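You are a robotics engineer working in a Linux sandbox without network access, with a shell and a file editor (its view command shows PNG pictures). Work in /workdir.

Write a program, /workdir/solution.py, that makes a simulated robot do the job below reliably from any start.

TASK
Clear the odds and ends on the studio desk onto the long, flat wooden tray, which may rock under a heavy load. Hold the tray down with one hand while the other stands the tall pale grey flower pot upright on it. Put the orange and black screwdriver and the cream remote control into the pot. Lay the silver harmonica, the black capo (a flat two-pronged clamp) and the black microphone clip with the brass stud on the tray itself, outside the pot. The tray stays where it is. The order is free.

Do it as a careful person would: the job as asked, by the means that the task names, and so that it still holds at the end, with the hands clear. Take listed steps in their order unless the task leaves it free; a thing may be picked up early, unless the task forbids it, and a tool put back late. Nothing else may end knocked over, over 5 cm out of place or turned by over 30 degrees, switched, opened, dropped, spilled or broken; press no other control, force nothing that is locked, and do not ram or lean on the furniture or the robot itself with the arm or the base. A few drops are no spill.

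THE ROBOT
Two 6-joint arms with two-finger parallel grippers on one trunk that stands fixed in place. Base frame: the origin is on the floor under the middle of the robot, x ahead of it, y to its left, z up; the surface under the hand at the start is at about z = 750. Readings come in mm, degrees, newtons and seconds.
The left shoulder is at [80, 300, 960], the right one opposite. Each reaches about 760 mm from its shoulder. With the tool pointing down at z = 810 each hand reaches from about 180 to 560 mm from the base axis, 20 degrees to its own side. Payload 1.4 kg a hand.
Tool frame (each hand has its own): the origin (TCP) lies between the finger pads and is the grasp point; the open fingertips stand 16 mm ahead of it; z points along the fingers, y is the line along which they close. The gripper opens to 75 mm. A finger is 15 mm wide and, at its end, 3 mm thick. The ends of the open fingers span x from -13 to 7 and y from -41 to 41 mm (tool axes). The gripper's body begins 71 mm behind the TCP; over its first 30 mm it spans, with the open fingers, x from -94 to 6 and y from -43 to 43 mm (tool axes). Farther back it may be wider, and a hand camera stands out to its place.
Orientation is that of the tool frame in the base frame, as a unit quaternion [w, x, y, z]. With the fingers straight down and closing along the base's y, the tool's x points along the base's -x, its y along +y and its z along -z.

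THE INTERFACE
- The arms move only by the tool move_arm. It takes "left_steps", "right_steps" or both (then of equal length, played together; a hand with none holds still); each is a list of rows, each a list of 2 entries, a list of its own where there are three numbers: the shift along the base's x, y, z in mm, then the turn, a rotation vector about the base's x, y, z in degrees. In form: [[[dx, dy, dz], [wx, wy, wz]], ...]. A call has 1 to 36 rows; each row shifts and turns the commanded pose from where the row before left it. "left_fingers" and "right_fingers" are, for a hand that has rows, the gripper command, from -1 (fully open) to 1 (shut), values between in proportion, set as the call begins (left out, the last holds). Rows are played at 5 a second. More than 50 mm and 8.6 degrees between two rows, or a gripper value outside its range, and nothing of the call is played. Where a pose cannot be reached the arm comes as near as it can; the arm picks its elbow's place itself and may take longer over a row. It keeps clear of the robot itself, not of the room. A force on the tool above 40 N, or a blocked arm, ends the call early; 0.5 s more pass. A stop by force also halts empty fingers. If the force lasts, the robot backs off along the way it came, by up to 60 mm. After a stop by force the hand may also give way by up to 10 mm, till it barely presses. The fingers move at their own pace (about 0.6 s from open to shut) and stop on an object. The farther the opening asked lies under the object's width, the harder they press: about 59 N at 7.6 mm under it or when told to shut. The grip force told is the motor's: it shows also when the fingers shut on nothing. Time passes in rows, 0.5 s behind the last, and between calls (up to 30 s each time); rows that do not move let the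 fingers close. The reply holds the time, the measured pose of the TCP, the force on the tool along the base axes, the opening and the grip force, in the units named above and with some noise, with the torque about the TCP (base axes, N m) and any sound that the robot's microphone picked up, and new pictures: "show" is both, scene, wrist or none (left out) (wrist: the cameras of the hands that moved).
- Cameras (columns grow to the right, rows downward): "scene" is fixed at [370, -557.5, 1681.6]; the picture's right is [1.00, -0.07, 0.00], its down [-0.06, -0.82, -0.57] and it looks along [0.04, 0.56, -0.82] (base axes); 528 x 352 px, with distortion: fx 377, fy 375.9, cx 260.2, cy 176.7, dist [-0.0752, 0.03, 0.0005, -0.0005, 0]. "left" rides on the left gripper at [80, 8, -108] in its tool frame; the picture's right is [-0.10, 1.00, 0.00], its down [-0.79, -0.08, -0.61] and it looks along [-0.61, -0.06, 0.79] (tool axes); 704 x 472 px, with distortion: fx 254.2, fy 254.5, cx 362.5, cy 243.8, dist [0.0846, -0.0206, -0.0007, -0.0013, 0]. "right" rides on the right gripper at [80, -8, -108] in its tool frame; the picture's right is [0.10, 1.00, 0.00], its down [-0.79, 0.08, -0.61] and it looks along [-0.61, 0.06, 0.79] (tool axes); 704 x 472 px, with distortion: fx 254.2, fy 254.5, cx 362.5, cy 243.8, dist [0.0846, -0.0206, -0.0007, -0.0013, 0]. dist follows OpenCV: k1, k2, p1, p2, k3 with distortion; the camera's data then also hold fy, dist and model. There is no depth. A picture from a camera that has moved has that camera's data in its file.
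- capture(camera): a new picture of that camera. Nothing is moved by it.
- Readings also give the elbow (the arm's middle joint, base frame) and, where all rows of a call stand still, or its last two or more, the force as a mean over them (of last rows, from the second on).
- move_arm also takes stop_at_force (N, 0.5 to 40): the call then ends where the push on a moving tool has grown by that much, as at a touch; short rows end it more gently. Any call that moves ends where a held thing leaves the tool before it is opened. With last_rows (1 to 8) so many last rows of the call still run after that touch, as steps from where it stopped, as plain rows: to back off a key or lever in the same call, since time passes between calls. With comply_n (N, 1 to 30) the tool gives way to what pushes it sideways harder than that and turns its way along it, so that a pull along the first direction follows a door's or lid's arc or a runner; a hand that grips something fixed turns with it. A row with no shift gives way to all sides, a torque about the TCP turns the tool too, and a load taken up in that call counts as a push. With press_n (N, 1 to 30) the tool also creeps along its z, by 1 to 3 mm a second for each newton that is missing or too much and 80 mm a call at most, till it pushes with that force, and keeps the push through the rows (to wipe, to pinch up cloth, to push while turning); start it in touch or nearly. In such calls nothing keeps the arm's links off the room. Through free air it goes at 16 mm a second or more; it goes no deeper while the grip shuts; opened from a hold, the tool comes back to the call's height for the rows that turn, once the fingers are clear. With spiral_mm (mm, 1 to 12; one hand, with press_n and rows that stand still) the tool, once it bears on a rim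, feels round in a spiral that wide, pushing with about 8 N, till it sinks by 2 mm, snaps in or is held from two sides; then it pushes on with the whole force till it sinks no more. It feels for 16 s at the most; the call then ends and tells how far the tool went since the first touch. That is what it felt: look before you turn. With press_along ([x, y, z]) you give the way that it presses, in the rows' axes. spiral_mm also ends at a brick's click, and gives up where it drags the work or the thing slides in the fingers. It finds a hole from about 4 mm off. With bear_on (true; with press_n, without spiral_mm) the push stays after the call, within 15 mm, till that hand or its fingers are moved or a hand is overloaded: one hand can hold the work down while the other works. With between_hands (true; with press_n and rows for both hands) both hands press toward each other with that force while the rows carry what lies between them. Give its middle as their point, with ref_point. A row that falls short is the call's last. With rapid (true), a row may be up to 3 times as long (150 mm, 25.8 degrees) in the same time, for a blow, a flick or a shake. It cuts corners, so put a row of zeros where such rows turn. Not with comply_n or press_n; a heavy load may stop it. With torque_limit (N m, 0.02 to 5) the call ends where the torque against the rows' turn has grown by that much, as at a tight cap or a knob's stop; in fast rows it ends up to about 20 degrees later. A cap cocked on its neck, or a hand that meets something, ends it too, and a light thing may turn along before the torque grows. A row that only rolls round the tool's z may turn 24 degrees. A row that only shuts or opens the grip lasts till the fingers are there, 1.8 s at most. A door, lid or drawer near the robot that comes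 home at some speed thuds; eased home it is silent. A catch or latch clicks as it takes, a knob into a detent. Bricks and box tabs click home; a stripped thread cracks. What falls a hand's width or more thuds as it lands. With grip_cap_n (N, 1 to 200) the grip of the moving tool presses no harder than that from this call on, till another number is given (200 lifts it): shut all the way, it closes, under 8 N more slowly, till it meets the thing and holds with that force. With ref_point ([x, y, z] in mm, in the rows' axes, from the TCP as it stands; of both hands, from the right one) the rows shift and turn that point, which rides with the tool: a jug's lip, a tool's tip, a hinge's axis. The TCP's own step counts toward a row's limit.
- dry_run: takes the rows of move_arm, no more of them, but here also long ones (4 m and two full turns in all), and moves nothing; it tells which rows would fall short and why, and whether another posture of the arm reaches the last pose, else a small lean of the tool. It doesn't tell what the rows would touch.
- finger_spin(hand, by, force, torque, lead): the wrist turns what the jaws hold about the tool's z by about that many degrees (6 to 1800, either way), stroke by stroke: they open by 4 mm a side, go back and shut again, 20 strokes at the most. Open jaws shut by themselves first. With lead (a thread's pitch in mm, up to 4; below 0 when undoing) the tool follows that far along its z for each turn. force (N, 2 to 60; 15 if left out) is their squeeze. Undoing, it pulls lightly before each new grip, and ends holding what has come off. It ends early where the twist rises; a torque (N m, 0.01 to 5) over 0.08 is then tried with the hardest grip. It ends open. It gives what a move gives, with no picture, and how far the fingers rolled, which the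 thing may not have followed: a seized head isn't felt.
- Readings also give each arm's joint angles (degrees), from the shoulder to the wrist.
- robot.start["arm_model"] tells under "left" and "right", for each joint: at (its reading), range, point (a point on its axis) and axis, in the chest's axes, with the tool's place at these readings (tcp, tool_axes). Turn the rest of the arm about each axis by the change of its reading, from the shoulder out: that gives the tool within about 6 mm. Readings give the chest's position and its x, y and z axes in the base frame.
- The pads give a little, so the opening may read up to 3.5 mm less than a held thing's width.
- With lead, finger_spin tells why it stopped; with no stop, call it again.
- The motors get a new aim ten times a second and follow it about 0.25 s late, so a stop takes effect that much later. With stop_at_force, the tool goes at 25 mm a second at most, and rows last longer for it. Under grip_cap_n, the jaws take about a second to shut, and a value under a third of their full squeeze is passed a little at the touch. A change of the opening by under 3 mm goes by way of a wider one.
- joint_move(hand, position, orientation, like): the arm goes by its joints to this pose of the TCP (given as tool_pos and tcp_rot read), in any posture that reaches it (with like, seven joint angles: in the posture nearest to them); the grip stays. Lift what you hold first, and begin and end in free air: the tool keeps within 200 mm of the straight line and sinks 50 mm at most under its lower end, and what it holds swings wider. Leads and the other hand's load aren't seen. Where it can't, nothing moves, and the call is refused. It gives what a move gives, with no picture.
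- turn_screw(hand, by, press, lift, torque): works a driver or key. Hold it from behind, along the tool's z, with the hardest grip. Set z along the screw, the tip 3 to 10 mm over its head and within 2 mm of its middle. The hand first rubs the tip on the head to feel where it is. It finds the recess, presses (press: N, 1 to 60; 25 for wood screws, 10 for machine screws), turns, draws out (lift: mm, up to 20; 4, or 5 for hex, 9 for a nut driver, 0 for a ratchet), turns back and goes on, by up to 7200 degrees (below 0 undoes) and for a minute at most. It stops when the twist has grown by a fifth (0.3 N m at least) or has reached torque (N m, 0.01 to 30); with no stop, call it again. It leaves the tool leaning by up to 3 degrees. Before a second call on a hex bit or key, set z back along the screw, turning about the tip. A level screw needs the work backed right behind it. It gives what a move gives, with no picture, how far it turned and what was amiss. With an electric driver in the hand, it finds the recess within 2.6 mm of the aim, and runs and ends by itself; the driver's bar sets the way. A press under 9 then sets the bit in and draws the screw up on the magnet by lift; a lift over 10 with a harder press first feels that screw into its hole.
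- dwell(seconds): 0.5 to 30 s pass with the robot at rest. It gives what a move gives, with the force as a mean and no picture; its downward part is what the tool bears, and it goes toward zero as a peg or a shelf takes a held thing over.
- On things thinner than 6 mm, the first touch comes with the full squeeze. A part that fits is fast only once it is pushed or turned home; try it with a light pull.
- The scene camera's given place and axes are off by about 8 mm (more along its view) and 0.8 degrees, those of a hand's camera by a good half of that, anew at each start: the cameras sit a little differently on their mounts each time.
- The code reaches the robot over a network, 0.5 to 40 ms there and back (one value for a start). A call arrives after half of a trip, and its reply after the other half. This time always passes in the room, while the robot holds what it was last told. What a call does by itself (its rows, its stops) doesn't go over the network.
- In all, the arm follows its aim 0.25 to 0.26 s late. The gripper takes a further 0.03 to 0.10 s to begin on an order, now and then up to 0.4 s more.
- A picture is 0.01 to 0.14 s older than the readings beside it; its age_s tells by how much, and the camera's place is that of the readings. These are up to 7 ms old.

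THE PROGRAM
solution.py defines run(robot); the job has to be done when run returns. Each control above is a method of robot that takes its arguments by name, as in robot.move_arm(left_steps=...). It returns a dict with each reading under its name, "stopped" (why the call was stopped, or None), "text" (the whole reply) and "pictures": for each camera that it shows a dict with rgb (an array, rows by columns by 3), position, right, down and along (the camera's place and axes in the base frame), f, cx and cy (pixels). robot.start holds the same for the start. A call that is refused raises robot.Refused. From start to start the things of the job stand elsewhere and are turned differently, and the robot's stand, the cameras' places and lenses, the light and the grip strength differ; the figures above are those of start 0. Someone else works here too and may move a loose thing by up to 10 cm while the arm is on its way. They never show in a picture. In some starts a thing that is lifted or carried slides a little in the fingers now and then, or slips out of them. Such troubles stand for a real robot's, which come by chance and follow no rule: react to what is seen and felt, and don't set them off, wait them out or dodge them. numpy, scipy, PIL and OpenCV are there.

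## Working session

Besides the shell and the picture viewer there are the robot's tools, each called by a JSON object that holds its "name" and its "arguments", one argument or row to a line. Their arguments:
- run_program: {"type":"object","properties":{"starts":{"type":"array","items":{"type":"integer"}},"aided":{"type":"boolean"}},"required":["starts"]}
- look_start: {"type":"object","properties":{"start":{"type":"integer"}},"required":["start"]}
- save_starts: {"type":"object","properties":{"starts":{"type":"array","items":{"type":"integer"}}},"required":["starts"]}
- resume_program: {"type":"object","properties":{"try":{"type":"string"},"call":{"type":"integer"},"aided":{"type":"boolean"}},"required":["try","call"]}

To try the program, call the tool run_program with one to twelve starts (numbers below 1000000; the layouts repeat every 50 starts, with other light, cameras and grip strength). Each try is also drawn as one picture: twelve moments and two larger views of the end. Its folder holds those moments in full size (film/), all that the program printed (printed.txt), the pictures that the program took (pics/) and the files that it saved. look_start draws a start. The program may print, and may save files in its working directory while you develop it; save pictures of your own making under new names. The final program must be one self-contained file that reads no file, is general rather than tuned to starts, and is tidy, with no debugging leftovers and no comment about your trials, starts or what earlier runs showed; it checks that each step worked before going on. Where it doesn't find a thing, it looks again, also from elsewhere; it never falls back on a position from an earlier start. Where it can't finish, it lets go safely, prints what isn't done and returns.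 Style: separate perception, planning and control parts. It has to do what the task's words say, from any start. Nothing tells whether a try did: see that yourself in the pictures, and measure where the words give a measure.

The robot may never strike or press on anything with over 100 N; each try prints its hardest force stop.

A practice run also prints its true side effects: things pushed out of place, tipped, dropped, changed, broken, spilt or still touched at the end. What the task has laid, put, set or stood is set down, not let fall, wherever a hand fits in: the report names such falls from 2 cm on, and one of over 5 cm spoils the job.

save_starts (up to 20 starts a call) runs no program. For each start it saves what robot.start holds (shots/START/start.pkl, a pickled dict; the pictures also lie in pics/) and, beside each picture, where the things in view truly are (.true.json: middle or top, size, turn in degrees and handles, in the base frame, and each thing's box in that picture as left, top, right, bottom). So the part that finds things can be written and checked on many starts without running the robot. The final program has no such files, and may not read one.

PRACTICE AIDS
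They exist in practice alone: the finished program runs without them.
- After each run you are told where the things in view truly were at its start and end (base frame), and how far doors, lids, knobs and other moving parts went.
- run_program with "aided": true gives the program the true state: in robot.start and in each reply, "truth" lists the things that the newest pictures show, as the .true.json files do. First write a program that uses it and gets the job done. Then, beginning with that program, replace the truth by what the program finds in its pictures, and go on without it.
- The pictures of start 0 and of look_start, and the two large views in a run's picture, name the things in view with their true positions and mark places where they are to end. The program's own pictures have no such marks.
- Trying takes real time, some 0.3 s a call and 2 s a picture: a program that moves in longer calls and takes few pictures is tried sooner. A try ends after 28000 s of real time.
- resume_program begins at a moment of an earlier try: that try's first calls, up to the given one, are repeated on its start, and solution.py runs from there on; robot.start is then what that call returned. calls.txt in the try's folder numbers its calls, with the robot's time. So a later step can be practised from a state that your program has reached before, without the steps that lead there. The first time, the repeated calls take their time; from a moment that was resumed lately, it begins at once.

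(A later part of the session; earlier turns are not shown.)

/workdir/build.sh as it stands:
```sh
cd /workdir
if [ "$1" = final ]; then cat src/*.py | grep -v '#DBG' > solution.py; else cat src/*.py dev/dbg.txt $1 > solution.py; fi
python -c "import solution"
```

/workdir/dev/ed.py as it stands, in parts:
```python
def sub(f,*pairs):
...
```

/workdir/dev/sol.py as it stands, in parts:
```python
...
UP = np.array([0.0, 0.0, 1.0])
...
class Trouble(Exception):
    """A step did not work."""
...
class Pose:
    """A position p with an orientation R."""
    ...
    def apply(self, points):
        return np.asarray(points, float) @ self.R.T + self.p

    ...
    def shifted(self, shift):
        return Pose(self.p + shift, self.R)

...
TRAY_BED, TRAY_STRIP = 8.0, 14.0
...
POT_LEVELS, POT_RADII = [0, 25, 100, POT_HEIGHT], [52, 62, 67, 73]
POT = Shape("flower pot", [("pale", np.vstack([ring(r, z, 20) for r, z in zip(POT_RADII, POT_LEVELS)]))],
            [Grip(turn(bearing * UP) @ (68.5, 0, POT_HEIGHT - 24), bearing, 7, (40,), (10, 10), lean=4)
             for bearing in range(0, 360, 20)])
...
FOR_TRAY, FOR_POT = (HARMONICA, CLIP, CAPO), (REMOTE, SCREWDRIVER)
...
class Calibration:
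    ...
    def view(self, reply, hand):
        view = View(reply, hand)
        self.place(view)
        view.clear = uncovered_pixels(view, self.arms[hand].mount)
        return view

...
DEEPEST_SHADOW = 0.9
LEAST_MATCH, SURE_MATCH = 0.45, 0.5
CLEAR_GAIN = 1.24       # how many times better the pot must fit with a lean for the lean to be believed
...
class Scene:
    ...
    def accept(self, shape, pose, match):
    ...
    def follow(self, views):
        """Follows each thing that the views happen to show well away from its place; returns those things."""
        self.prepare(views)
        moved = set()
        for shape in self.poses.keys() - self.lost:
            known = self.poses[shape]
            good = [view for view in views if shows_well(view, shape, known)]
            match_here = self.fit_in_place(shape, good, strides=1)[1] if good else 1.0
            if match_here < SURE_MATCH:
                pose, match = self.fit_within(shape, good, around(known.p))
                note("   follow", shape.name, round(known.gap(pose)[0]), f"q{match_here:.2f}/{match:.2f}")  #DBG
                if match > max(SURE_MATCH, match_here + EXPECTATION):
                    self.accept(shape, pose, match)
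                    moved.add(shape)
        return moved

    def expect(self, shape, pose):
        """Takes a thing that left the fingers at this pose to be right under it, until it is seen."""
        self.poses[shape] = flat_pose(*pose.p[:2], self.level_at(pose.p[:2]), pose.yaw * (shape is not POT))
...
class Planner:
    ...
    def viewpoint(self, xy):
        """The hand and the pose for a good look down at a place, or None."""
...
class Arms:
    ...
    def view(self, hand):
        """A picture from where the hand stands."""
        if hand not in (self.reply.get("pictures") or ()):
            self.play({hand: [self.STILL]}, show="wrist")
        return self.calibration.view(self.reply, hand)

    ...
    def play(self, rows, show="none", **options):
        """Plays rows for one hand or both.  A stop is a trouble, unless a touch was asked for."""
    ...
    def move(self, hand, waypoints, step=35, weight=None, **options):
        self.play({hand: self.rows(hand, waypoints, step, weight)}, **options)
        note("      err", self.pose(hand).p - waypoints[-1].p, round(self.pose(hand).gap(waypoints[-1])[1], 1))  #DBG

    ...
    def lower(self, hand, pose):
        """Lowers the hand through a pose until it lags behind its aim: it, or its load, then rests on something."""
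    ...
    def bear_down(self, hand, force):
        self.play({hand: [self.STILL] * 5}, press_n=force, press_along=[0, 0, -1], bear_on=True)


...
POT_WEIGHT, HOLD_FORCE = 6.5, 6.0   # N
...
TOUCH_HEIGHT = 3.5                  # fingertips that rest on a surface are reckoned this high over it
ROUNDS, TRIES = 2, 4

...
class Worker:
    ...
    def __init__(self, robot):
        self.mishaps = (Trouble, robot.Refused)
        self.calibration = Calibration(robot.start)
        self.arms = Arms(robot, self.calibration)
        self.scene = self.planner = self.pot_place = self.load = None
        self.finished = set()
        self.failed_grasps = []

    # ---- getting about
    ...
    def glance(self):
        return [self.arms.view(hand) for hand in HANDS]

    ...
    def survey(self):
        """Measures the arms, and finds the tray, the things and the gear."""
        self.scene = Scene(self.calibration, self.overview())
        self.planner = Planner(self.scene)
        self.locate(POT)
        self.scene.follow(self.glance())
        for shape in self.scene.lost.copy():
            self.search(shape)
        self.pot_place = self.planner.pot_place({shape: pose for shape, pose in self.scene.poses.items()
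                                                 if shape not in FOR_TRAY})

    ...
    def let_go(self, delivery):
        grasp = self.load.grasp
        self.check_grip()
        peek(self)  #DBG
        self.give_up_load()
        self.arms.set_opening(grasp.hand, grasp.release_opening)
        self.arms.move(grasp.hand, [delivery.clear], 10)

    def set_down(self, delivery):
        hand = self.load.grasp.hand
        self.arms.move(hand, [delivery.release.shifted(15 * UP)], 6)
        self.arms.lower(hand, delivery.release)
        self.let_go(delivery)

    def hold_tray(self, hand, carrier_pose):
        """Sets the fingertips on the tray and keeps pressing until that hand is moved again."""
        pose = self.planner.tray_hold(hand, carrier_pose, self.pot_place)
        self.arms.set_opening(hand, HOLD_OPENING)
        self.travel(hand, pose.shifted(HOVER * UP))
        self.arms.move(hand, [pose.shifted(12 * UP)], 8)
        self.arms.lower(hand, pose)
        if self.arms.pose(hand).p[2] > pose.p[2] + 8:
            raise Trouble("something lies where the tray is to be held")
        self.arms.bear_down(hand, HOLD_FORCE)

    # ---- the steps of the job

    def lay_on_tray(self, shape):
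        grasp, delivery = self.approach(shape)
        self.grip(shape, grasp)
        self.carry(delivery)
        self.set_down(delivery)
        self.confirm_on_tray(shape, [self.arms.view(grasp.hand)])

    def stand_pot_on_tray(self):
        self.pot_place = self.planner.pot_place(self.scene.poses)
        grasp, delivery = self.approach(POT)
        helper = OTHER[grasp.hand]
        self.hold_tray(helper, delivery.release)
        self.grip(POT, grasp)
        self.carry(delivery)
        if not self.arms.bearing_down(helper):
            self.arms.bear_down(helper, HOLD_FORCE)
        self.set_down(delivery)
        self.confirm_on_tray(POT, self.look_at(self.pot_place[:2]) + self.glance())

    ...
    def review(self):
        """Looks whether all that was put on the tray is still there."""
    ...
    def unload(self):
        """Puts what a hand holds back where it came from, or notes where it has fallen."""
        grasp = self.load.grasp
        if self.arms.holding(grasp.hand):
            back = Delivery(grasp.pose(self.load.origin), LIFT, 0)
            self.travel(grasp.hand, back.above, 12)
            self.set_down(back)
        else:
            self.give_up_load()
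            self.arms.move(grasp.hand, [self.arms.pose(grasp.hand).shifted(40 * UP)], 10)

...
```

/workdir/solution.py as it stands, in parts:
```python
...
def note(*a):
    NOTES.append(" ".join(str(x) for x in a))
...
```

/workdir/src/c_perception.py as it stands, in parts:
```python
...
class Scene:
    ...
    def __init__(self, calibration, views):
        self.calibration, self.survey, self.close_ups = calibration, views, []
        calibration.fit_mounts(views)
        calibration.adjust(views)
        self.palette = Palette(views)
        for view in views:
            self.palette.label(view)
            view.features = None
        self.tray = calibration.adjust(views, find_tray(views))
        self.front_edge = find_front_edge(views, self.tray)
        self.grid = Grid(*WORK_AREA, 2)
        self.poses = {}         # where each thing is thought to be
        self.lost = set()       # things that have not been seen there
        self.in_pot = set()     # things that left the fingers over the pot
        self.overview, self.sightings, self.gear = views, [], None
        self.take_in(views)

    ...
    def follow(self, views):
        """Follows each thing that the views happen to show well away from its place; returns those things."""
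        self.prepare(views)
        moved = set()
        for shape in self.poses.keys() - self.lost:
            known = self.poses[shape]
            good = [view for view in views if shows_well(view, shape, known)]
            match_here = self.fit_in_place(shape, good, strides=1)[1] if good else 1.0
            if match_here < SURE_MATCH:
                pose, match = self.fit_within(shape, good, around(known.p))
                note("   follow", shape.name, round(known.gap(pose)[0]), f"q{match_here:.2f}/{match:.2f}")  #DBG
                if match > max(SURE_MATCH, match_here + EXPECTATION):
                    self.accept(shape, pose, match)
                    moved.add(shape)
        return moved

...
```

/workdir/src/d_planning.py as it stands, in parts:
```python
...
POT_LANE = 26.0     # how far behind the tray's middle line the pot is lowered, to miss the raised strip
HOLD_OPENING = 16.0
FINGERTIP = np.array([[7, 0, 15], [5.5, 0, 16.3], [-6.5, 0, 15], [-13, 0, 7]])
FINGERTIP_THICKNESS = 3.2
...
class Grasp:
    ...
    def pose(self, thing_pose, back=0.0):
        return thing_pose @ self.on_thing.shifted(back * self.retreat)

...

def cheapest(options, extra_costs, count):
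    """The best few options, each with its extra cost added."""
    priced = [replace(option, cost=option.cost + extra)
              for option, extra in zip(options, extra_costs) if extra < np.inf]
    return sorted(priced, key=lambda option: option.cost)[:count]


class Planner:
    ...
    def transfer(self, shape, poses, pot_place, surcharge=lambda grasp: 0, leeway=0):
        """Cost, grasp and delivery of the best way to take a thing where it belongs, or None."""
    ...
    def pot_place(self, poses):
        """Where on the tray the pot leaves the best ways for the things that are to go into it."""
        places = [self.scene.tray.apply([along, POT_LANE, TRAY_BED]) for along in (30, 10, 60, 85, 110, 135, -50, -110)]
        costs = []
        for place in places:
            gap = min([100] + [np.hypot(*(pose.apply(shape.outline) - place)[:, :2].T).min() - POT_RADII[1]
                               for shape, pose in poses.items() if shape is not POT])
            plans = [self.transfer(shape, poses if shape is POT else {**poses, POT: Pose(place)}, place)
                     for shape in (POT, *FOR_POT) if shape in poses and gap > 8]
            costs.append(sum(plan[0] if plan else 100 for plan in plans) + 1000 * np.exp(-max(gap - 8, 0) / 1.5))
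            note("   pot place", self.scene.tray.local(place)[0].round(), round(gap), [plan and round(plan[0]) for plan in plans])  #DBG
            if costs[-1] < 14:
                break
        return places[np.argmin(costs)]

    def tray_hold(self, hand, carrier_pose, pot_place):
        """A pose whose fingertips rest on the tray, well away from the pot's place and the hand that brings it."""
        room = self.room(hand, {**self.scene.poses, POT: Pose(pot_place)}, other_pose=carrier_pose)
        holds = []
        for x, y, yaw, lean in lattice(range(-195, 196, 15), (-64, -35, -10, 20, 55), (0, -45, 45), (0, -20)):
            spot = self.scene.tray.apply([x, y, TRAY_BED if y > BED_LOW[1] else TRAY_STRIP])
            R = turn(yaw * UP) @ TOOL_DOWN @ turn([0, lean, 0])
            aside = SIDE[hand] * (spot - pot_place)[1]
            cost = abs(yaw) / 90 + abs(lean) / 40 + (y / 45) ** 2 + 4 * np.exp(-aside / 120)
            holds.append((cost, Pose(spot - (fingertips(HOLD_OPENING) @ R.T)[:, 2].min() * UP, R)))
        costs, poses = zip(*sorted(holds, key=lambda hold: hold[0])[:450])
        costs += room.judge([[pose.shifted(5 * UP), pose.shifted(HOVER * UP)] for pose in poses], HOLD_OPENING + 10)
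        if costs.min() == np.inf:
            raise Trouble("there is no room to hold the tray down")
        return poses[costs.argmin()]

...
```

```bash
cd /workdir && cp -r src dev/src_025 && cat > /tmp/e1.py <<'E'
from dev.ed import sub
sub('d',
'''HOLD_OPENING = 16.0
''','''POT_GAP = 8.0       # how far the pot must keep from the things on the tray
HOLD_OPENING = 16.0
''',
'''def cheapest(options''','''def gap_to_pot(shape, pose, pot_place):
    return np.hypot(*(pose.apply(shape.outline) - pot_place)[:, :2].T).min() - POT_RADII[1]


def cheapest(options''',
('''        places = [self.scene.tray.apply([along, POT_LANE''','''    def tray_hold('''),
'''        places = {along: self.scene.tray.apply([along, POT_LANE, TRAY_BED]) for along in range(-110, 136, 5)}
        gaps = {along: min([100] + [gap_to_pot(shape, poses[shape], place) for shape in poses.keys() - {POT}])
                for along, place in places.items()}
        costs = {}
        for along in (30, 10, 60, 85, 110, -50, -110, max(gaps, key=gaps.get)):
            place, spare = places[along], max(gaps[along] - POT_GAP, 0)
            plans = [self.transfer(shape, poses if shape is POT else {**poses, POT: Pose(place)}, place)
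                     for shape in (POT, *FOR_POT) if shape in poses and spare]
            costs[along] = sum(plan[0] if plan else 100 for plan in plans) + 1000 * np.exp(-spare / 1.5)
            note("   pot place", along, round(gaps[along]), [plan and round(plan[0]) for plan in plans])  #DBG
            if costs[along] < 14:
                break
        return places[min(costs, key=costs.get)]

''')
sub('c',
'''LEAST_MATCH, SURE_MATCH = 0.45, 0.5''','''NO_MATCH, LEAST_MATCH, SURE_MATCH = 0.2, 0.45, 0.5''',
'''        """Follows each thing that the views happen to show well away from its place; returns those things."""''',
'''        """Follows each thing that the views happen to show gone from its place; returns those things."""''',
'''                    self.accept(shape, pose, match)
                    moved.add(shape)
''','''                    self.accept(shape, pose, match)
                    moved.add(shape)
                elif match_here < NO_MATCH and shape is not POT:
                    self.lost.add(shape)
                    moved.add(shape)
''')
sub('e',
'''        self.play({hand: [self.STILL] * 5}, press_n=force, press_along=[0, 0, -1], bear_on=True)''',
'''        self.play({hand: [self.STILL] * 3}, "wrist", press_n=force, press_along=[0, 0, -1], bear_on=True)''',
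'''    def set_down(self, delivery):
        hand = self.load.grasp.hand
        self.arms.move(hand, [delivery.release.shifted(15 * UP)], 6)
        self.arms.lower(hand, delivery.release)
''','''    def set_down(self, delivery, highest=HIGHEST_REST):
        hand = self.load.grasp.hand
        self.arms.move(hand, [delivery.release.shifted(15 * UP)], 6)
        self.arms.lower(hand, delivery.release)
        if self.arms.pose(hand).p[2] > delivery.release.p[2] + highest:
            self.scene.lost |= self.finished & set(FOR_TRAY)
            raise Trouble(f"something lies where the {self.load.shape.name} is to go")
''',
'''            self.set_down(back)''','''            self.set_down(back, highest=np.inf)''',
'''ROUNDS, TRIES''','''HIGHEST_REST = 13.0                 # a load that comes to rest higher over its place has something under it
ROUNDS, TRIES''',
'''        if self.arms.pose(hand).p[2] > pose.p[2] + 8:
            raise Trouble("something lies where the tray is to be held")
        self.arms.bear_down(hand, HOLD_FORCE)
''','''        if self.arms.pose(hand).p[2] > pose.p[2] + 8:
            self.scene.lost |= self.finished & set(FOR_TRAY)
            raise Trouble("something lies where the tray is to be held")
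        self.arms.bear_down(hand, HOLD_FORCE)
        if self.scene.follow([self.arms.view(hand)]):
            raise Trouble("something was moved as the hand reached for the tray")
''',
'''        self.pot_place = self.planner.pot_place(self.scene.poses)
        grasp, delivery''','''        self.pot_place = self.planner.pot_place(self.scene.poses)
        for shape in self.finished & set(FOR_TRAY):
            if gap_to_pot(shape, self.scene.poses[shape], self.pot_place) <= POT_GAP:
                self.finished.discard(shape)
                self.lay_on_tray(shape)
        grasp, delivery''',
'''        self.scene.follow(self.glance())
        if shape in FOR_TRAY:''','''        self.scene.follow(self.glance())
        if self.finished & self.scene.lost & set(FOR_TRAY):
            self.review()
        if shape in FOR_TRAY:''')
E
cat dev/ed.py; python /tmp/e1.py 2>&1 || PYTHONPATH=. python /tmp/e1.py; sh build.sh; sed -n '/def pot_place/,/def tray_hold/p' src/d_planning.py
```

```text
def sub(f,*pairs):
    f={'a':'a_base','s':'a_shapes','b':'b_calib','c':'c_perception','d':'d_planning','e':'e_control'}.get(f,f)
    f=f if '/' in f else '/workdir/src/'+f+'.py'
    s=open(f).read()
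    for a,b in zip(pairs[::2],pairs[1::2]):
        if isinstance(a,tuple):
            i=s.index(a[0]);j=s.index(a[1],i) if a[1] else len(s);s=s[:i]+b+s[j:]
        else:
            assert s.count(a)==1,(f,a,s.count(a))
            s=s.replace(a,b)
    open(f,'w').write(s)
    def pot_place(self, poses):
        """Where on the tray the pot leaves the best ways for the things that are to go into it."""
        places = {along: self.scene.tray.apply([along, POT_LANE, TRAY_BED]) for along in range(-110, 136, 5)}
        gaps = {along: min([100] + [gap_to_pot(shape, poses[shape], place) for shape in poses.keys() - {POT}])
                for along, place in places.items()}
        costs = {}
        for along in (30, 10, 60, 85, 110, -50, -110, max(gaps, key=gaps.get)):
            place, spare = places[along], max(gaps[along] - POT_GAP, 0)
            plans = [self.transfer(shape, poses if shape is POT else {**poses, POT: Pose(place)}, place)
                     for shape in (POT, *FOR_POT) if shape in poses and spare]
            costs[along] = sum(plan[0] if plan else 100 for plan in plans) + 1000 * np.exp(-spare / 1.5)
            note("   pot place", along, round(gaps[along]), [plan and round(plan[0]) for plan in plans])  #DBG
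            if costs[along] < 14:
                break
        return places[min(costs, key=costs.get)]

    def tray_hold(self, hand, carrier_pose, pot_place):
```

```bash
cd /workdir && cat > /tmp/e2.py <<'E'
from dev.ed import sub
sub('d',
'''        places = {along: self.scene.tray.apply(''','''        poses = {shape: pose for shape, pose in poses.items() if shape not in self.scene.in_pot}
        places = {along: self.scene.tray.apply(''')
sub('c',
'''        """Follows each thing that the views happen to show gone from its place; returns those things."""''',
'''        """Follows each thing that the views happen to show gone from its place; returns those things.

        A thing that is seen neither there nor nearby is missed only once, as glare may hide it from some viewpoint.
        """''',
'''                elif match_here < NO_MATCH and shape is not POT:
                    self.lost.add(shape)
                    moved.add(shape)
''','''                elif match_here < NO_MATCH and shape not in (POT, *self.missed):
                    for record in (self.missed, self.lost, moved):
                        record.add(shape)
''',
'''        self.in_pot = set() ''','''        self.missed = set()     # things that a passing look has once failed to show
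        self.in_pot = set() ''')
sub('e',
'''    def set_down(self, delivery, highest=HIGHEST_REST):
        hand = self.load.grasp.hand
''','''    def set_down(self, delivery):
        """Lowers the load until it rests and lets go; if it rests too high, the tray is looked over once more first."""
        hand, shape = self.load.grasp.hand, self.load.shape
''',
('''        if self.arms.pose(hand).p[2] > delivery.release.p[2] + highest''','''        self.let_go(delivery)'''),
'''        if self.arms.pose(hand).p[2] > delivery.release.p[2] + HIGHEST_REST and shape not in self.held_back:
            self.held_back.add(shape)
            self.scene.lost |= self.laid_down()
            raise Trouble(f"something seems to lie where the {shape.name} is to go")
''',
'''            self.set_down(back, highest=np.inf)''','''            self.set_down(back)''',
'''HIGHEST_REST = 13.0''','''HIGHEST_REST = 14.0''',
'''            self.scene.lost |= self.finished & set(FOR_TRAY)
''','''            self.scene.lost |= self.laid_down()
''',
'''        for shape in self.finished & set(FOR_TRAY):''','''        for shape in self.laid_down():''',
'''        if self.finished & self.scene.lost & set(FOR_TRAY):''','''        if self.laid_down() & self.scene.lost:''',
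'''        self.finished = set()
        self.failed_grasps = []
''','''        self.finished, self.held_back = set(), set()
        self.failed_grasps = []

    def laid_down(self):
        return self.finished & set(FOR_TRAY)
''')
E
python /tmp/e2.py; sed -i 's/            if match_here < SURE_MATCH:/            note("   here", shape.name[:4], f"{match_here:.2f}") if good else 0  #DBG\n&/' src/c_perception.py; sh build.sh; awk 'length>120' src/*.py | grep -v DBG
```

```text
(no output)
```

{"name": "run_program", "arguments": {
  "starts": [54,58,59,60],
  "aided": true
}}

```text
start 54: the program ran to its end; ended at 465 s after 202 calls; force stops 0; side effects: none; picture: runs/026_start54/film.png
truly, at the start (base frame, mm): capo middle [624.0, 2.0, 756.0], turned -90.0 degrees; keyboard tray middle [500.0, 40.0, 757.0], turned -90.0 degrees; flower pot middle [670.0, -120.0, 843.0], turned -90.0 degrees; cross screwdriver middle [630.0, 150.0, 765.0], turned -90.0 degrees; remote control middle [450.0, -255.0, 755.0], turned 4.0 degrees; harmonica middle [448.0, 293.0, 760.0], turned 178.0 degrees; microphone clip middle [550.0, 302.0, 765.0], turned -90.0 degrees; fifth c mini keyboard key middle [481.0, 370.0, 767.0], turned to -0.0 degrees (shut 0.0, open 3.0); play key middle [521.0, -301.0, 779.0], slid to -0.0 (shut 0.0, open 3.0); record key middle [521.0, -329.0, 779.0], slid to -0.0 (shut 0.0, open 3.0); stop key middle [521.0, -273.0, 779.0], slid to -0.0 (shut 0.0, open 3.0); fourth b mini keyboard key middle [479.0, 388.0, 767.0], turned to -0.0 degrees (shut 0.0, open 3.0); fourth a mini keyboard key middle [476.0, 407.0, 767.0], turned to -0.0 degrees (shut 0.0, open 3.0); fourth a sharp mini keyboard key middle [498.0,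 397.0, 773.0], turned to -0.0 degrees (shut 0.0, open 3.0); fourth g mini keyboard key middle [476.0, 425.0, 767.0], turned to -0.0 degrees (shut 0.0, open 3.0); fourth g sharp mini keyboard key middle [499.0, 415.0, 773.0], turned to -0.0 degrees (shut 0.0, open 3.0)
truly, at the end (base frame, mm): capo middle [499.0, -119.0, 764.0], turned -92.0 degrees; keyboard tray middle [501.0, 40.0, 757.0], turned -90.0 degrees; flower pot middle [516.0, 18.0, 851.0], turned -85.0 degrees; cross screwdriver middle [492.0, 36.0, 864.0], turned 126.0 degrees; harmonica middle [512.0, 220.0, 768.0], turned 178.0 degrees; microphone clip middle [499.0, 150.0, 773.0], turned -93.0 degrees; fifth c mini keyboard key middle [481.0, 370.0, 767.0], turned to -0.0 degrees (shut 0.0, open 3.0); fourth b mini keyboard key middle [479.0, 388.0, 767.0], turned to -0.0 degrees (shut 0.0, open 3.0); stop key middle [521.0, -273.0, 779.0], slid to -0.0 (shut 0.0, open 3.0); play key middle [521.0, -301.0, 779.0], slid to -0.0 (shut 0.0, open 3.0); sixth a piano key middle [356.0, -288.0, 668.0], turned to -0.0 degrees (shut 0.0, open 4.0); record key middle [521.0, -329.0, 779.0], slid to -0.0 (shut 0.0, open 3.0); sixth g piano key middle [356.0, -265.0, 668.0], turned to -0.0 degrees (shut 0.0, open 4.0); fourth a mini keyboard key middle [476.0, 407.0, 767.0], turned to -0.0 degrees (shut 0.0, open 3.0); sixth g sharp piano key middle [406.0, -277.0, 682.0], turned to -0.0 degrees (shut 0.0, open 4.0); third d piano key middle [356.0, 300.0, 668.0], turned to -0.0 degrees (shut 0.0, open 4.0)
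truly, parts that move: fifth c mini keyboard key turns from 0 (shut) to 3 (open) degrees: -0 at the start, -0 to -0 on the way, -0 at the end; play key slides from 0 (shut) to 3 (open) mm: -0 at the start, -0 to -0 on the way, -0 at the end; record key slides from 0 (shut) to 3 (open) mm: -0 at the start, -0 to -0 on the way, -0 at the end; stop key slides from 0 (shut) to 3 (open) mm: -0 at the start, -0 to -0 on the way, -0 at the end; fourth b mini keyboard key turns from 0 (shut) to 3 (open) degrees: -0 at the start, -0 to -0 on the way, -0 at the end; fourth a mini keyboard key turns from 0 (shut) to 3 (open) degrees: -0 at the start, -0 to -0 on the way, -0 at the end; fourth a sharp mini keyboard key turns from 0 (shut) to 3 (open) degrees: -0 at the start, -0 to -0 on the way, -0 at the end; fourth g mini keyboard key turns from 0 (shut) to 3 (open) degrees: -0 at the start, -0 to -0 on the way, -0 at the end
Trouble: a move was stopped in row 10 (right hand): the held thing left the tool.
Trouble: a move was stopped in row 13 (left hand): the held thing left the tool.
Everything is on the tray.

start 58: the program ran to its end; ended at 383 s after 158 calls; force stops 0; side effects: none; picture: runs/026_start58/film.png
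truly, at the start (base frame, mm): capo middle [574.0, -98.0, 756.0], turned -90.0 degrees; keyboard tray middle [450.0, -60.0, 757.0], turned -90.0 degrees; flower pot middle [620.0, -220.0, 843.0], turned -90.0 degrees; cross screwdriver middle [580.0, 50.0, 765.0], turned -90.0 degrees; remote control middle [379.0, -391.0, 755.0], turned 153.0 degrees; harmonica middle [385.0, 219.0, 760.0], turned -90.0 degrees; microphone clip middle [606.0, 211.0, 765.0], turned 143.0 degrees; fourth a mini keyboard key middle [426.0, 307.0, 767.0], turned to -0.0 degrees (shut 0.0, open 3.0); fourth b mini keyboard key middle [429.0, 288.0, 767.0], turned to -0.0 degrees (shut 0.0, open 3.0); fourth a sharp mini keyboard key middle [448.0, 297.0, 773.0], turned to -0.0 degrees (shut 0.0, open 3.0); fourth g mini keyboard key middle [426.0, 325.0, 767.0], turned to -0.0 degrees (shut 0.0, open 3.0); fourth g sharp mini keyboard key middle [449.0, 315.0, 773.0], turned to -0.0 degrees (shut 0.0, open 3.0); fifth c mini keyboard key middle [431.0, 270.0, 767.0], turned to -0.0 degrees (shut 0.0, open 3.0); fourth f sharp mini keyboard key middle [450.0, 333.0, 773.0], turned to -0.0 degrees (shut 0.0, open 3.0); fourth f mini keyboard key middle [431.0, 344.0, 767.0], turned to -0.0 degrees (shut 0.0, open 3.0); fourth e mini keyboard key middle [431.0, 359.0, 767.0], turned to -0.0 degrees (shut 0.0, open 3.0)
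truly, at the end (base frame, mm): capo middle [448.0, -219.0, 764.0], turned -88.0 degrees; keyboard tray middle [451.0, -60.0, 757.0], turned -90.0 degrees; flower pot middle [465.0, -100.0, 851.0], turned -82.0 degrees; cross screwdriver middle [464.0, -103.0, 862.0], turned 159.0 degrees; harmonica middle [459.0, 120.0, 768.0], turned -1.0 degrees; microphone clip middle [449.0, 49.0, 773.0], turned 114.0 degrees; fourth a mini keyboard key middle [427.0, 306.0, 767.0], turned to -0.0 degrees (shut 0.0, open 3.0); fourth b mini keyboard key middle [430.0, 287.0, 767.0], turned to -0.0 degrees (shut 0.0, open 3.0); fourth g mini keyboard key middle [428.0, 324.0, 767.0], turned to -0.0 degrees (shut 0.0, open 3.0); fifth c mini keyboard key middle [433.0, 270.0, 767.0], turned to -0.0 degrees (shut 0.0, open 3.0); fourth f mini keyboard key middle [432.0, 343.0, 767.0], turned to -0.0 degrees (shut 0.0, open 3.0); fourth a sharp mini keyboard key middle [450.0, 297.0, 773.0], turned to -0.0 degrees (shut 0.0, open 3.0); fourth g sharp mini keyboard key middle [451.0, 315.0, 773.0], turned to -0.0 degrees (shut 0.0, open 3.0); fourth e mini keyboard key middle [432.0, 359.0, 767.0], turned to -0.0 degrees (shut 0.0, open 3.0); fourth f sharp mini keyboard key middle [451.0, 333.0, 773.0], turned to -0.0 degrees (shut 0.0, open 3.0); fourth d mini keyboard key middle [429.0, 378.0, 767.0], turned to -0.0 degrees (shut 0.0, open 3.0)
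truly, parts that move: fourth a mini keyboard key turns from 0 (shut) to 3 (open) degrees: -0 at the start, -0 to -0 on the way, -0 at the end; fourth b mini keyboard key turns from 0 (shut) to 3 (open) degrees: -0 at the start, -0 to -0 on the way, -0 at the end; fourth a sharp mini keyboard key turns from 0 (shut) to 3 (open) degrees: -0 at the start, -0 to -0 on the way, -0 at the end; fourth g mini keyboard key turns from 0 (shut) to 3 (open) degrees: -0 at the start, -0 to -0 on the way, -0 at the end; fourth g sharp mini keyboard key turns from 0 (shut) to 3 (open) degrees: -0 at the start, -0 to -0 on the way, -0 at the end; fifth c mini keyboard key turns from 0 (shut) to 3 (open) degrees: -0 at the start, -0 to -0 on the way, -0 at the end; fourth f sharp mini keyboard key turns from 0 (shut) to 3 (open) degrees: -0 at the start, -0 to -0 on the way, -0 at the end; fourth f mini keyboard key turns from 0 (shut) to 3 (open) degrees: -0 at the start, -0 to -0 on the way, -0 at the end
Everything is on the tray.

start 59: the program ran to its end; ended at 406 s after 167 calls; force stops 0; side effects: none; picture: runs/026_start59/film.png
truly, at the start (base frame, mm): capo middle [524.0, -48.0, 756.0], turned -90.0 degrees; keyboard tray middle [400.0, -10.0, 757.0], turned -90.0 degrees; flower pot middle [570.0, -170.0, 843.0], turned -90.0 degrees; cross screwdriver middle [528.0, 144.0, 765.0], turned 89.0 degrees; remote control middle [335.0, -315.0, 755.0], turned 0.0 degrees; harmonica middle [335.0, 269.0, 760.0], turned -90.0 degrees; microphone clip middle [450.0, 252.0, 765.0], turned -90.0 degrees; stop key middle [421.0, -323.0, 779.0], slid to -0.0 (shut 0.0, open 3.0); play key middle [421.0, -351.0, 779.0], slid to -0.0 (shut 0.0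, open 3.0); fifth c mini keyboard key middle [381.0, 320.0, 767.0], turned to -0.0 degrees (shut 0.0, open 3.0); fourth a sharp mini keyboard key middle [398.0, 347.0, 773.0], turned to -0.0 degrees (shut 0.0, open 3.0); fourth b mini keyboard key middle [379.0, 338.0, 767.0], turned to -0.0 degrees (shut 0.0, open 3.0); fourth g sharp mini keyboard key middle [399.0, 365.0, 773.0], turned to -0.0 degrees (shut 0.0, open 3.0); solo key middle [472.0, -323.0, 779.0], slid to -0.0 (shut 0.0, open 3.0); fourth a mini keyboard key middle [376.0, 357.0, 767.0], turned to -0.0 degrees (shut 0.0, open 3.0); record key middle [421.0, -379.0, 779.0], slid to -0.0 (shut 0.0, open 3.0)
truly, at the end (base frame, mm): capo middle [412.0, 38.0, 764.0], turned -3.0 degrees; keyboard tray middle [400.0, -10.0, 757.0], turned -90.0 degrees; flower pot middle [420.0, -77.0, 851.0], turned -86.0 degrees; cross screwdriver middle [420.0, -73.0, 862.0], turned 168.0 degrees; remote control middle [422.0, -78.0, 792.0], turned -109.0 degrees; harmonica middle [408.0, 171.0, 768.0], turned 0.0 degrees; microphone clip middle [397.0, 113.0, 773.0], turned -91.0 degrees; fifth c mini keyboard key middle [381.0, 320.0, 767.0], turned to -0.0 degrees (shut 0.0, open 3.0); fourth b mini keyboard key middle [379.0, 338.0, 767.0], turned to -0.0 degrees (shut 0.0, open 3.0); fourth a mini keyboard key middle [376.0, 357.0, 767.0], turned to -0.0 degrees (shut 0.0, open 3.0); fourth a sharp mini keyboard key middle [398.0, 347.0, 773.0], turned to -0.0 degrees (shut 0.0, open 3.0); fourth g mini keyboard key middle [376.0, 375.0, 767.0], turned to -0.0 degrees (shut 0.0, open 3.0); stop key middle [421.0, -323.0, 779.0], slid to -0.0 (shut 0.0, open 3.0); fourth g sharp mini keyboard key middle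 [399.0, 365.0, 773.0], turned to -0.0 degrees (shut 0.0, open 3.0); play key middle [421.0, -351.0, 779.0], slid to -0.0 (shut 0.0, open 3.0); fourth f sharp mini keyboard key middle [400.0, 383.0, 773.0], turned to -0.0 degrees (shut 0.0, open 3.0)
truly, parts that move: stop key slides from 0 (shut) to 3 (open) mm: -0 at the start, -0 to -0 on the way, -0 at the end; play key slides from 0 (shut) to 3 (open) mm: -0 at the start, -0 to -0 on the way, -0 at the end; fifth c mini keyboard key turns from 0 (shut) to 3 (open) degrees: -0 at the start, -0 to -0 on the way, -0 at the end; fourth a sharp mini keyboard key turns from 0 (shut) to 3 (open) degrees: -0 at the start, -0 to -0 on the way, -0 at the end; fourth b mini keyboard key turns from 0 (shut) to 3 (open) degrees: -0 at the start, -0 to -0 on the way, -0 at the end; fourth g sharp mini keyboard key turns from 0 (shut) to 3 (open) degrees: -0 at the start, -0 to -0 on the way, -0 at the end; solo key slides from 0 (shut) to 3 (open) mm: -0 at the start, -0 to -0 on the way, -0 at the end; fourth a mini keyboard key turns from 0 (shut) to 3 (open) degrees: -0 at the start, -0 to -0 on the way, -0 at the end
Trouble: something was moved as the hand reached for the capo.
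Everything is on the tray.

start 60: the program ran to its end; ended at 557 s after 240 calls; force stops 0; side effects: none; picture: runs/026_start60/film.png
truly, at the start (base frame, mm): capo middle [574.0, -48.0, 756.0], turned -90.0 degrees; keyboard tray middle [450.0, -10.0, 757.0], turned -90.0 degrees; flower pot middle [620.0, -170.0, 843.0], turned -90.0 degrees; cross screwdriver middle [580.0, 100.0, 765.0], turned -90.0 degrees; remote control middle [385.0, -315.0, 755.0], turned 0.0 degrees; harmonica middle [367.0, 341.0, 760.0], turned -93.0 degrees; microphone clip middle [500.0, 252.0, 765.0], turned -90.0 degrees; stop key middle [471.0, -323.0, 779.0], slid to -0.0 (shut 0.0, open 3.0); fifth c mini keyboard key middle [431.0, 320.0, 767.0], turned to -0.0 degrees (shut 0.0, open 3.0); fourth b mini keyboard key middle [429.0, 338.0, 767.0], turned to -0.0 degrees (shut 0.0, open 3.0); play key middle [471.0, -351.0, 779.0], slid to -0.0 (shut 0.0, open 3.0); fourth a sharp mini keyboard key middle [448.0, 347.0, 773.0], turned to -0.0 degrees (shut 0.0, open 3.0); fourth a mini keyboard key middle [426.0, 357.0, 767.0], turned to -0.0 degrees (shut 0.0, open 3.0); fourth g sharp mini keyboard key middle [449.0, 365.0, 773.0], turned to -0.0 degrees (shut 0.0, open 3.0); fourth g mini keyboard key middle [426.0, 375.0, 767.0], turned to -0.0 degrees (shut 0.0, open 3.0); record key middle [471.0, -379.0, 779.0], slid to -0.0 (shut 0.0, open 3.0)
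truly, at the end (base frame, mm): capo middle [451.0, -172.0, 764.0], turned -91.0 degrees; keyboard tray middle [451.0, -10.0, 757.0], turned -90.0 degrees; flower pot middle [468.0, -51.0, 851.0], turned -80.0 degrees; cross screwdriver middle [473.0, -50.0, 851.0], turned -175.0 degrees; harmonica middle [461.0, 172.0, 768.0], turned -167.0 degrees; microphone clip middle [459.0, 101.0, 773.0], turned -80.0 degrees; fifth c mini keyboard key middle [431.0, 320.0, 767.0], turned to -0.0 degrees (shut 0.0, open 3.0); fourth b mini keyboard key middle [429.0, 338.0, 767.0], turned to -0.0 degrees (shut 0.0, open 3.0); fourth a mini keyboard key middle [426.0, 357.0, 767.0], turned to -0.0 degrees (shut 0.0, open 3.0); stop key middle [471.0, -323.0, 779.0], slid to -0.0 (shut 0.0, open 3.0); fourth g mini keyboard key middle [426.0, 375.0, 767.0], turned to -0.0 degrees (shut 0.0, open 3.0); fourth a sharp mini keyboard key middle [448.0, 347.0, 773.0], turned to -0.0 degrees (shut 0.0, open 3.0); play key middle [471.0, -351.0, 779.0], slid to -0.0 (shut 0.0, open 3.0); fourth g sharp mini keyboard key middle [449.0, 365.0, 773.0], turned to -0.0 degrees (shut 0.0, open 3.0); fourth f mini keyboard key middle [431.0, 394.0, 767.0], turned to -0.0 degrees (shut 0.0, open 3.0); record key middle [471.0, -379.0, 779.0], slid to -0.0 (shut 0.0, open 3.0)
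truly, parts that move: stop key slides from 0 (shut) to 3 (open) mm: -0 at the start, -0 to -0 on the way, -0 at the end; fifth c mini keyboard key turns from 0 (shut) to 3 (open) degrees: -0 at the start, -0 to -0 on the way, -0 at the end; fourth b mini keyboard key turns from 0 (shut) to 3 (open) degrees: -0 at the start, -0 to -0 on the way, -0 at the end; play key slides from 0 (shut) to 3 (open) mm: -0 at the start, -0 to -0 on the way, -0 at the end; fourth a sharp mini keyboard key turns from 0 (shut) to 3 (open) degrees: -0 at the start, -0 to -0 on the way, -0 at the end; fourth a mini keyboard key turns from 0 (shut) to 3 (open) degrees: -0 at the start, -0 to -0 on the way, -0 at the end; fourth g sharp mini keyboard key turns from 0 (shut) to 3 (open) degrees: -0 at the start, -0 to -0 on the way, -0 at the end; fourth g mini keyboard key turns from 0 (shut) to 3 (open) degrees: -0 at the start, -0 to -0 on the way, -0 at the end
Trouble: something was moved as the hand reached for the tray.
Trouble: there is no room to hold the tray down.
Trouble: there is no room to hold the tray down.
Trouble: there is no room to hold the tray down.
Everything is on the tray.
```

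```bash
cd /workdir && sh s.sh 026_start60; grep -h "   here" runs/026*/notes.txt | grep -v flow | awk '{print $3}' | sort -n | head -12 | tr '\n' ' '; awk '/PLAN flower/{c++} c==1' runs/026*60*/notes.txt | grep -v "  err" | cut -c1-150 | head -40
```

```text
== 026_start60
 flow:.75 scre:.70 remo:.78 harm:.62(5,1) capo:.72 micr:.75 <pot place 30 43 [1, 7, 1]>
 harm c9.2 l4/42 z[.11 .33 -.94] ->[-180 11 8.] harm:.78(5,1) harm:.78(5,-0) harm:.73
 micr c5.4 l1/73 z[.0 .0 -1.0] ->[-110 11 8.] micr:.97 micr:.95 micr:.97
 capo c9.8 r0/75 z[.64 -.01 -.77] ->[160 -1 8.] capo:.82 capo:.83(-0,4) capo:.82 <pot place 30 32 [1, 7, 1]>
 flow c.9 r8/40 z[.23 .45 -.86] ->[30 26 8.] flow:.82 micr:.84(18,-24) <TROUBLE something was moved as the hand reached for the tray> <pot place 30 -37 []> <pot place 10 -55 []> <pot place 60 -11 []> <pot place 85 -23 []> <pot place 110 -47 []> <pot place -50 -39 []> <pot place -110 14 [1, 9, 2]> <pot place -105 16 [1, 9, 2]>
 flow c.9 r8/40 z[.23 .45 -.86] ->[-105 26 8.] flow:.82 <TROUBLE there is no room to hold the tray down> <pot place 30 -37 []> <pot place 10 -55 []> <pot place 60 -11 []> <pot place 85 -23 []> <pot place 110 -47 []> <pot place -50 -39 []> <pot place -110 14 [1, 9, 2]> <pot place -105 16 [1, 9, 2]>
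 flow c.9 r8/40 z[.23 .45 -.86] ->[-105 26 8.] flow:.79 <TROUBLE there is no room to hold the tray down> <pot place 30 -37 []> <pot place 10 -55 []> <pot place 60 -11 []> <pot place 85 -23 []> <pot place 110 -47 []> <pot place -50 -39 []> <pot place -110 14 [1, 9, 2]> <pot place -105 16 [1, 9, 2]>
 flow c.9 r8/40 z[.23 .45 -.86] ->[-105 26 8.] flow:.80 <TROUBLE there is no room to hold the tray down> harm:.94 micr:.81 capo:.90 <pot place 30 -27 []> <pot place 10 -45 []> <pot place 60 2 []> <pot place 85 -22 []> <pot place 110 -47 []> <pot place -50 -42 []> <pot place -110 -2 []> <pot place 60 2 []>
 micr c4.3 l0/70 z[.18 -.06 -.98] ->[-110 11 8.] micr:.87 micr:.86 micr:.87
 flow c.9 r8/40 z[.23 .45 -.86] ->[30 26 8.] flow:.82 flow:.82 flow:.77(7,-4)
 remo c7.8 r0/54 z[-.01 -.17 -.98] ->[44 43 93.] remo:.00 remo:.99 <inpot 0.0000 0.0840>
 scre c.9 l0/54 z[.07 -.18 -.98] ->[50 51 122.] scre:.94 scre:.94 <#222 touch> <#223 touch> <#224 touch> PK[-6,0,-3]t-4 <inpot 0.0688 0.1562> flow:.74(4,0) harm:.90 micr:.91 capo:.88
0.05 0.51 0.57 0.60 0.63 0.65 0.65 0.66 0.67 0.67 0.67 0.68 PLAN flower pot c0.9 right grip8 op40 [ 545.3 -174.2  920.1] z [0.23, 0.45, -0.86] -> [30. 26.  8.] [404.  -50.9 925.8] [0.15, 0.48, -0.86]
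  #67 t167 r n5 {'fingers': -0.07} [ 416.4 -183.7  828.3] F [1.13, 0.22, -1.68] w 39.9 0.1  
  #68 t171 r n15  [ 540.4 -174.1  973.3] F [-6.36, -1.15, -2.67] w 39.9 0.1 pic 
  #69 t172 l n1  [281.3 288.7 962.7] F [0.75, -0.4, 0.13] w 74.9 0.1 pic 
   here flow 0.70
   seen flower pot [ 614.5 -193.1  748.5] 0 q0.82 off [ 2.9  0.3 -1.5] -88 tilt 0 @ 69
  #70 t176 l n5 {'fingers': 0.57} [281.3 288.6 962.7] F [1.11, 0.06, -0.07] w 15.7 0.1  
  #71 t180 l n17  [507.1 120.  832.1] F [-10.1, 4.4, 0.8] w 15.7 0.1  
  #72 t181 l n6  [511.3 121.7 787.4] F [-3.4, 0.5, 3.2] w 15.7 0.0  
  #73 t183 l n5  [507.8 120.  776.3] F [1.6, 1.2, 4.8] w 15.6 0.1  
  #74 t184 l n2  [507.8 120.  776.3] F [0.5, -0.3, 5.7] w 15.6 0.0  
  #75 t185 l n3 {'press_n': 6.0, 's_along': [0.0, 0.0, -1.0], 'bear_on': 1.0} [507.8 120.  776.1] F [-0.49, 0.81, 7.04] w 15.2 0.0 pic  left_still pre
   here micr 0.05
   fits [(array([503.,  -1.]), 96, 0.33), (array([487.,  14.]), 99, 0.39), (array([506., -21.]), -79, 0.84), (array([513., -11.]), -16, 0.67)]
   follow microphone clip 112 q0.05/0.84
   seen microphone clip [505.5 -20.7 750. ] -79 q0.84 off [ 18.3 -24.3  -8. ] 1 tilt 0 @ 75
TROUBLE something was moved as the hand reached for the tray
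  #76 t188 l n7  [506.7 120.9 813.2] F [0.0, 0.0, -1.1] w 15.8 0.0  
  #77 t189 l n3  [509.1 119.8 831.5] F [-0.6, 0.9, -4.8] w 15.8 0.1  
  #78 t193 l n17  [281.4 290.8 963.1] F [4.0, -1.0, 2.6] w 15.8 0.1  
  #79 t195 l n5 {'fingers': -1.0} [280.2 290.4 963.2] F [2.81, -0.09, 0.65] w 74.7 0.1  
  #80 t199 r n16  [ 279.7 -289.6  961.8] F [2.2, 0.2, 0.0] w 39.9 0.1  
  #81 t201 r n5 {'fingers': -1.0} [ 279.5 -290.3  961.6] F [2.99, 0.84, 0.95] w 74.9 0.1  
  #82 t202 l n1  [280.1 290.4 963. ] F [2.12, -0.07, 0.46] w 74.7 0.1 pic 
  #83 t203 r n1  [ 279.4 -290.4  961.6] F [2.8, 1.05, 0.89] w 74.9 0.2 pic 
   here flow 0.58
   pot place 30 -37 []
   pot place 10 -55 []
   pot place 60 -11 []
   pot place 85 -23 []
   pot place 110 -47 []
   pot place -50 -39 []
   pot place -110 14 [1, 9, 2]
   pot place -105 16 [1, 9, 2]
```

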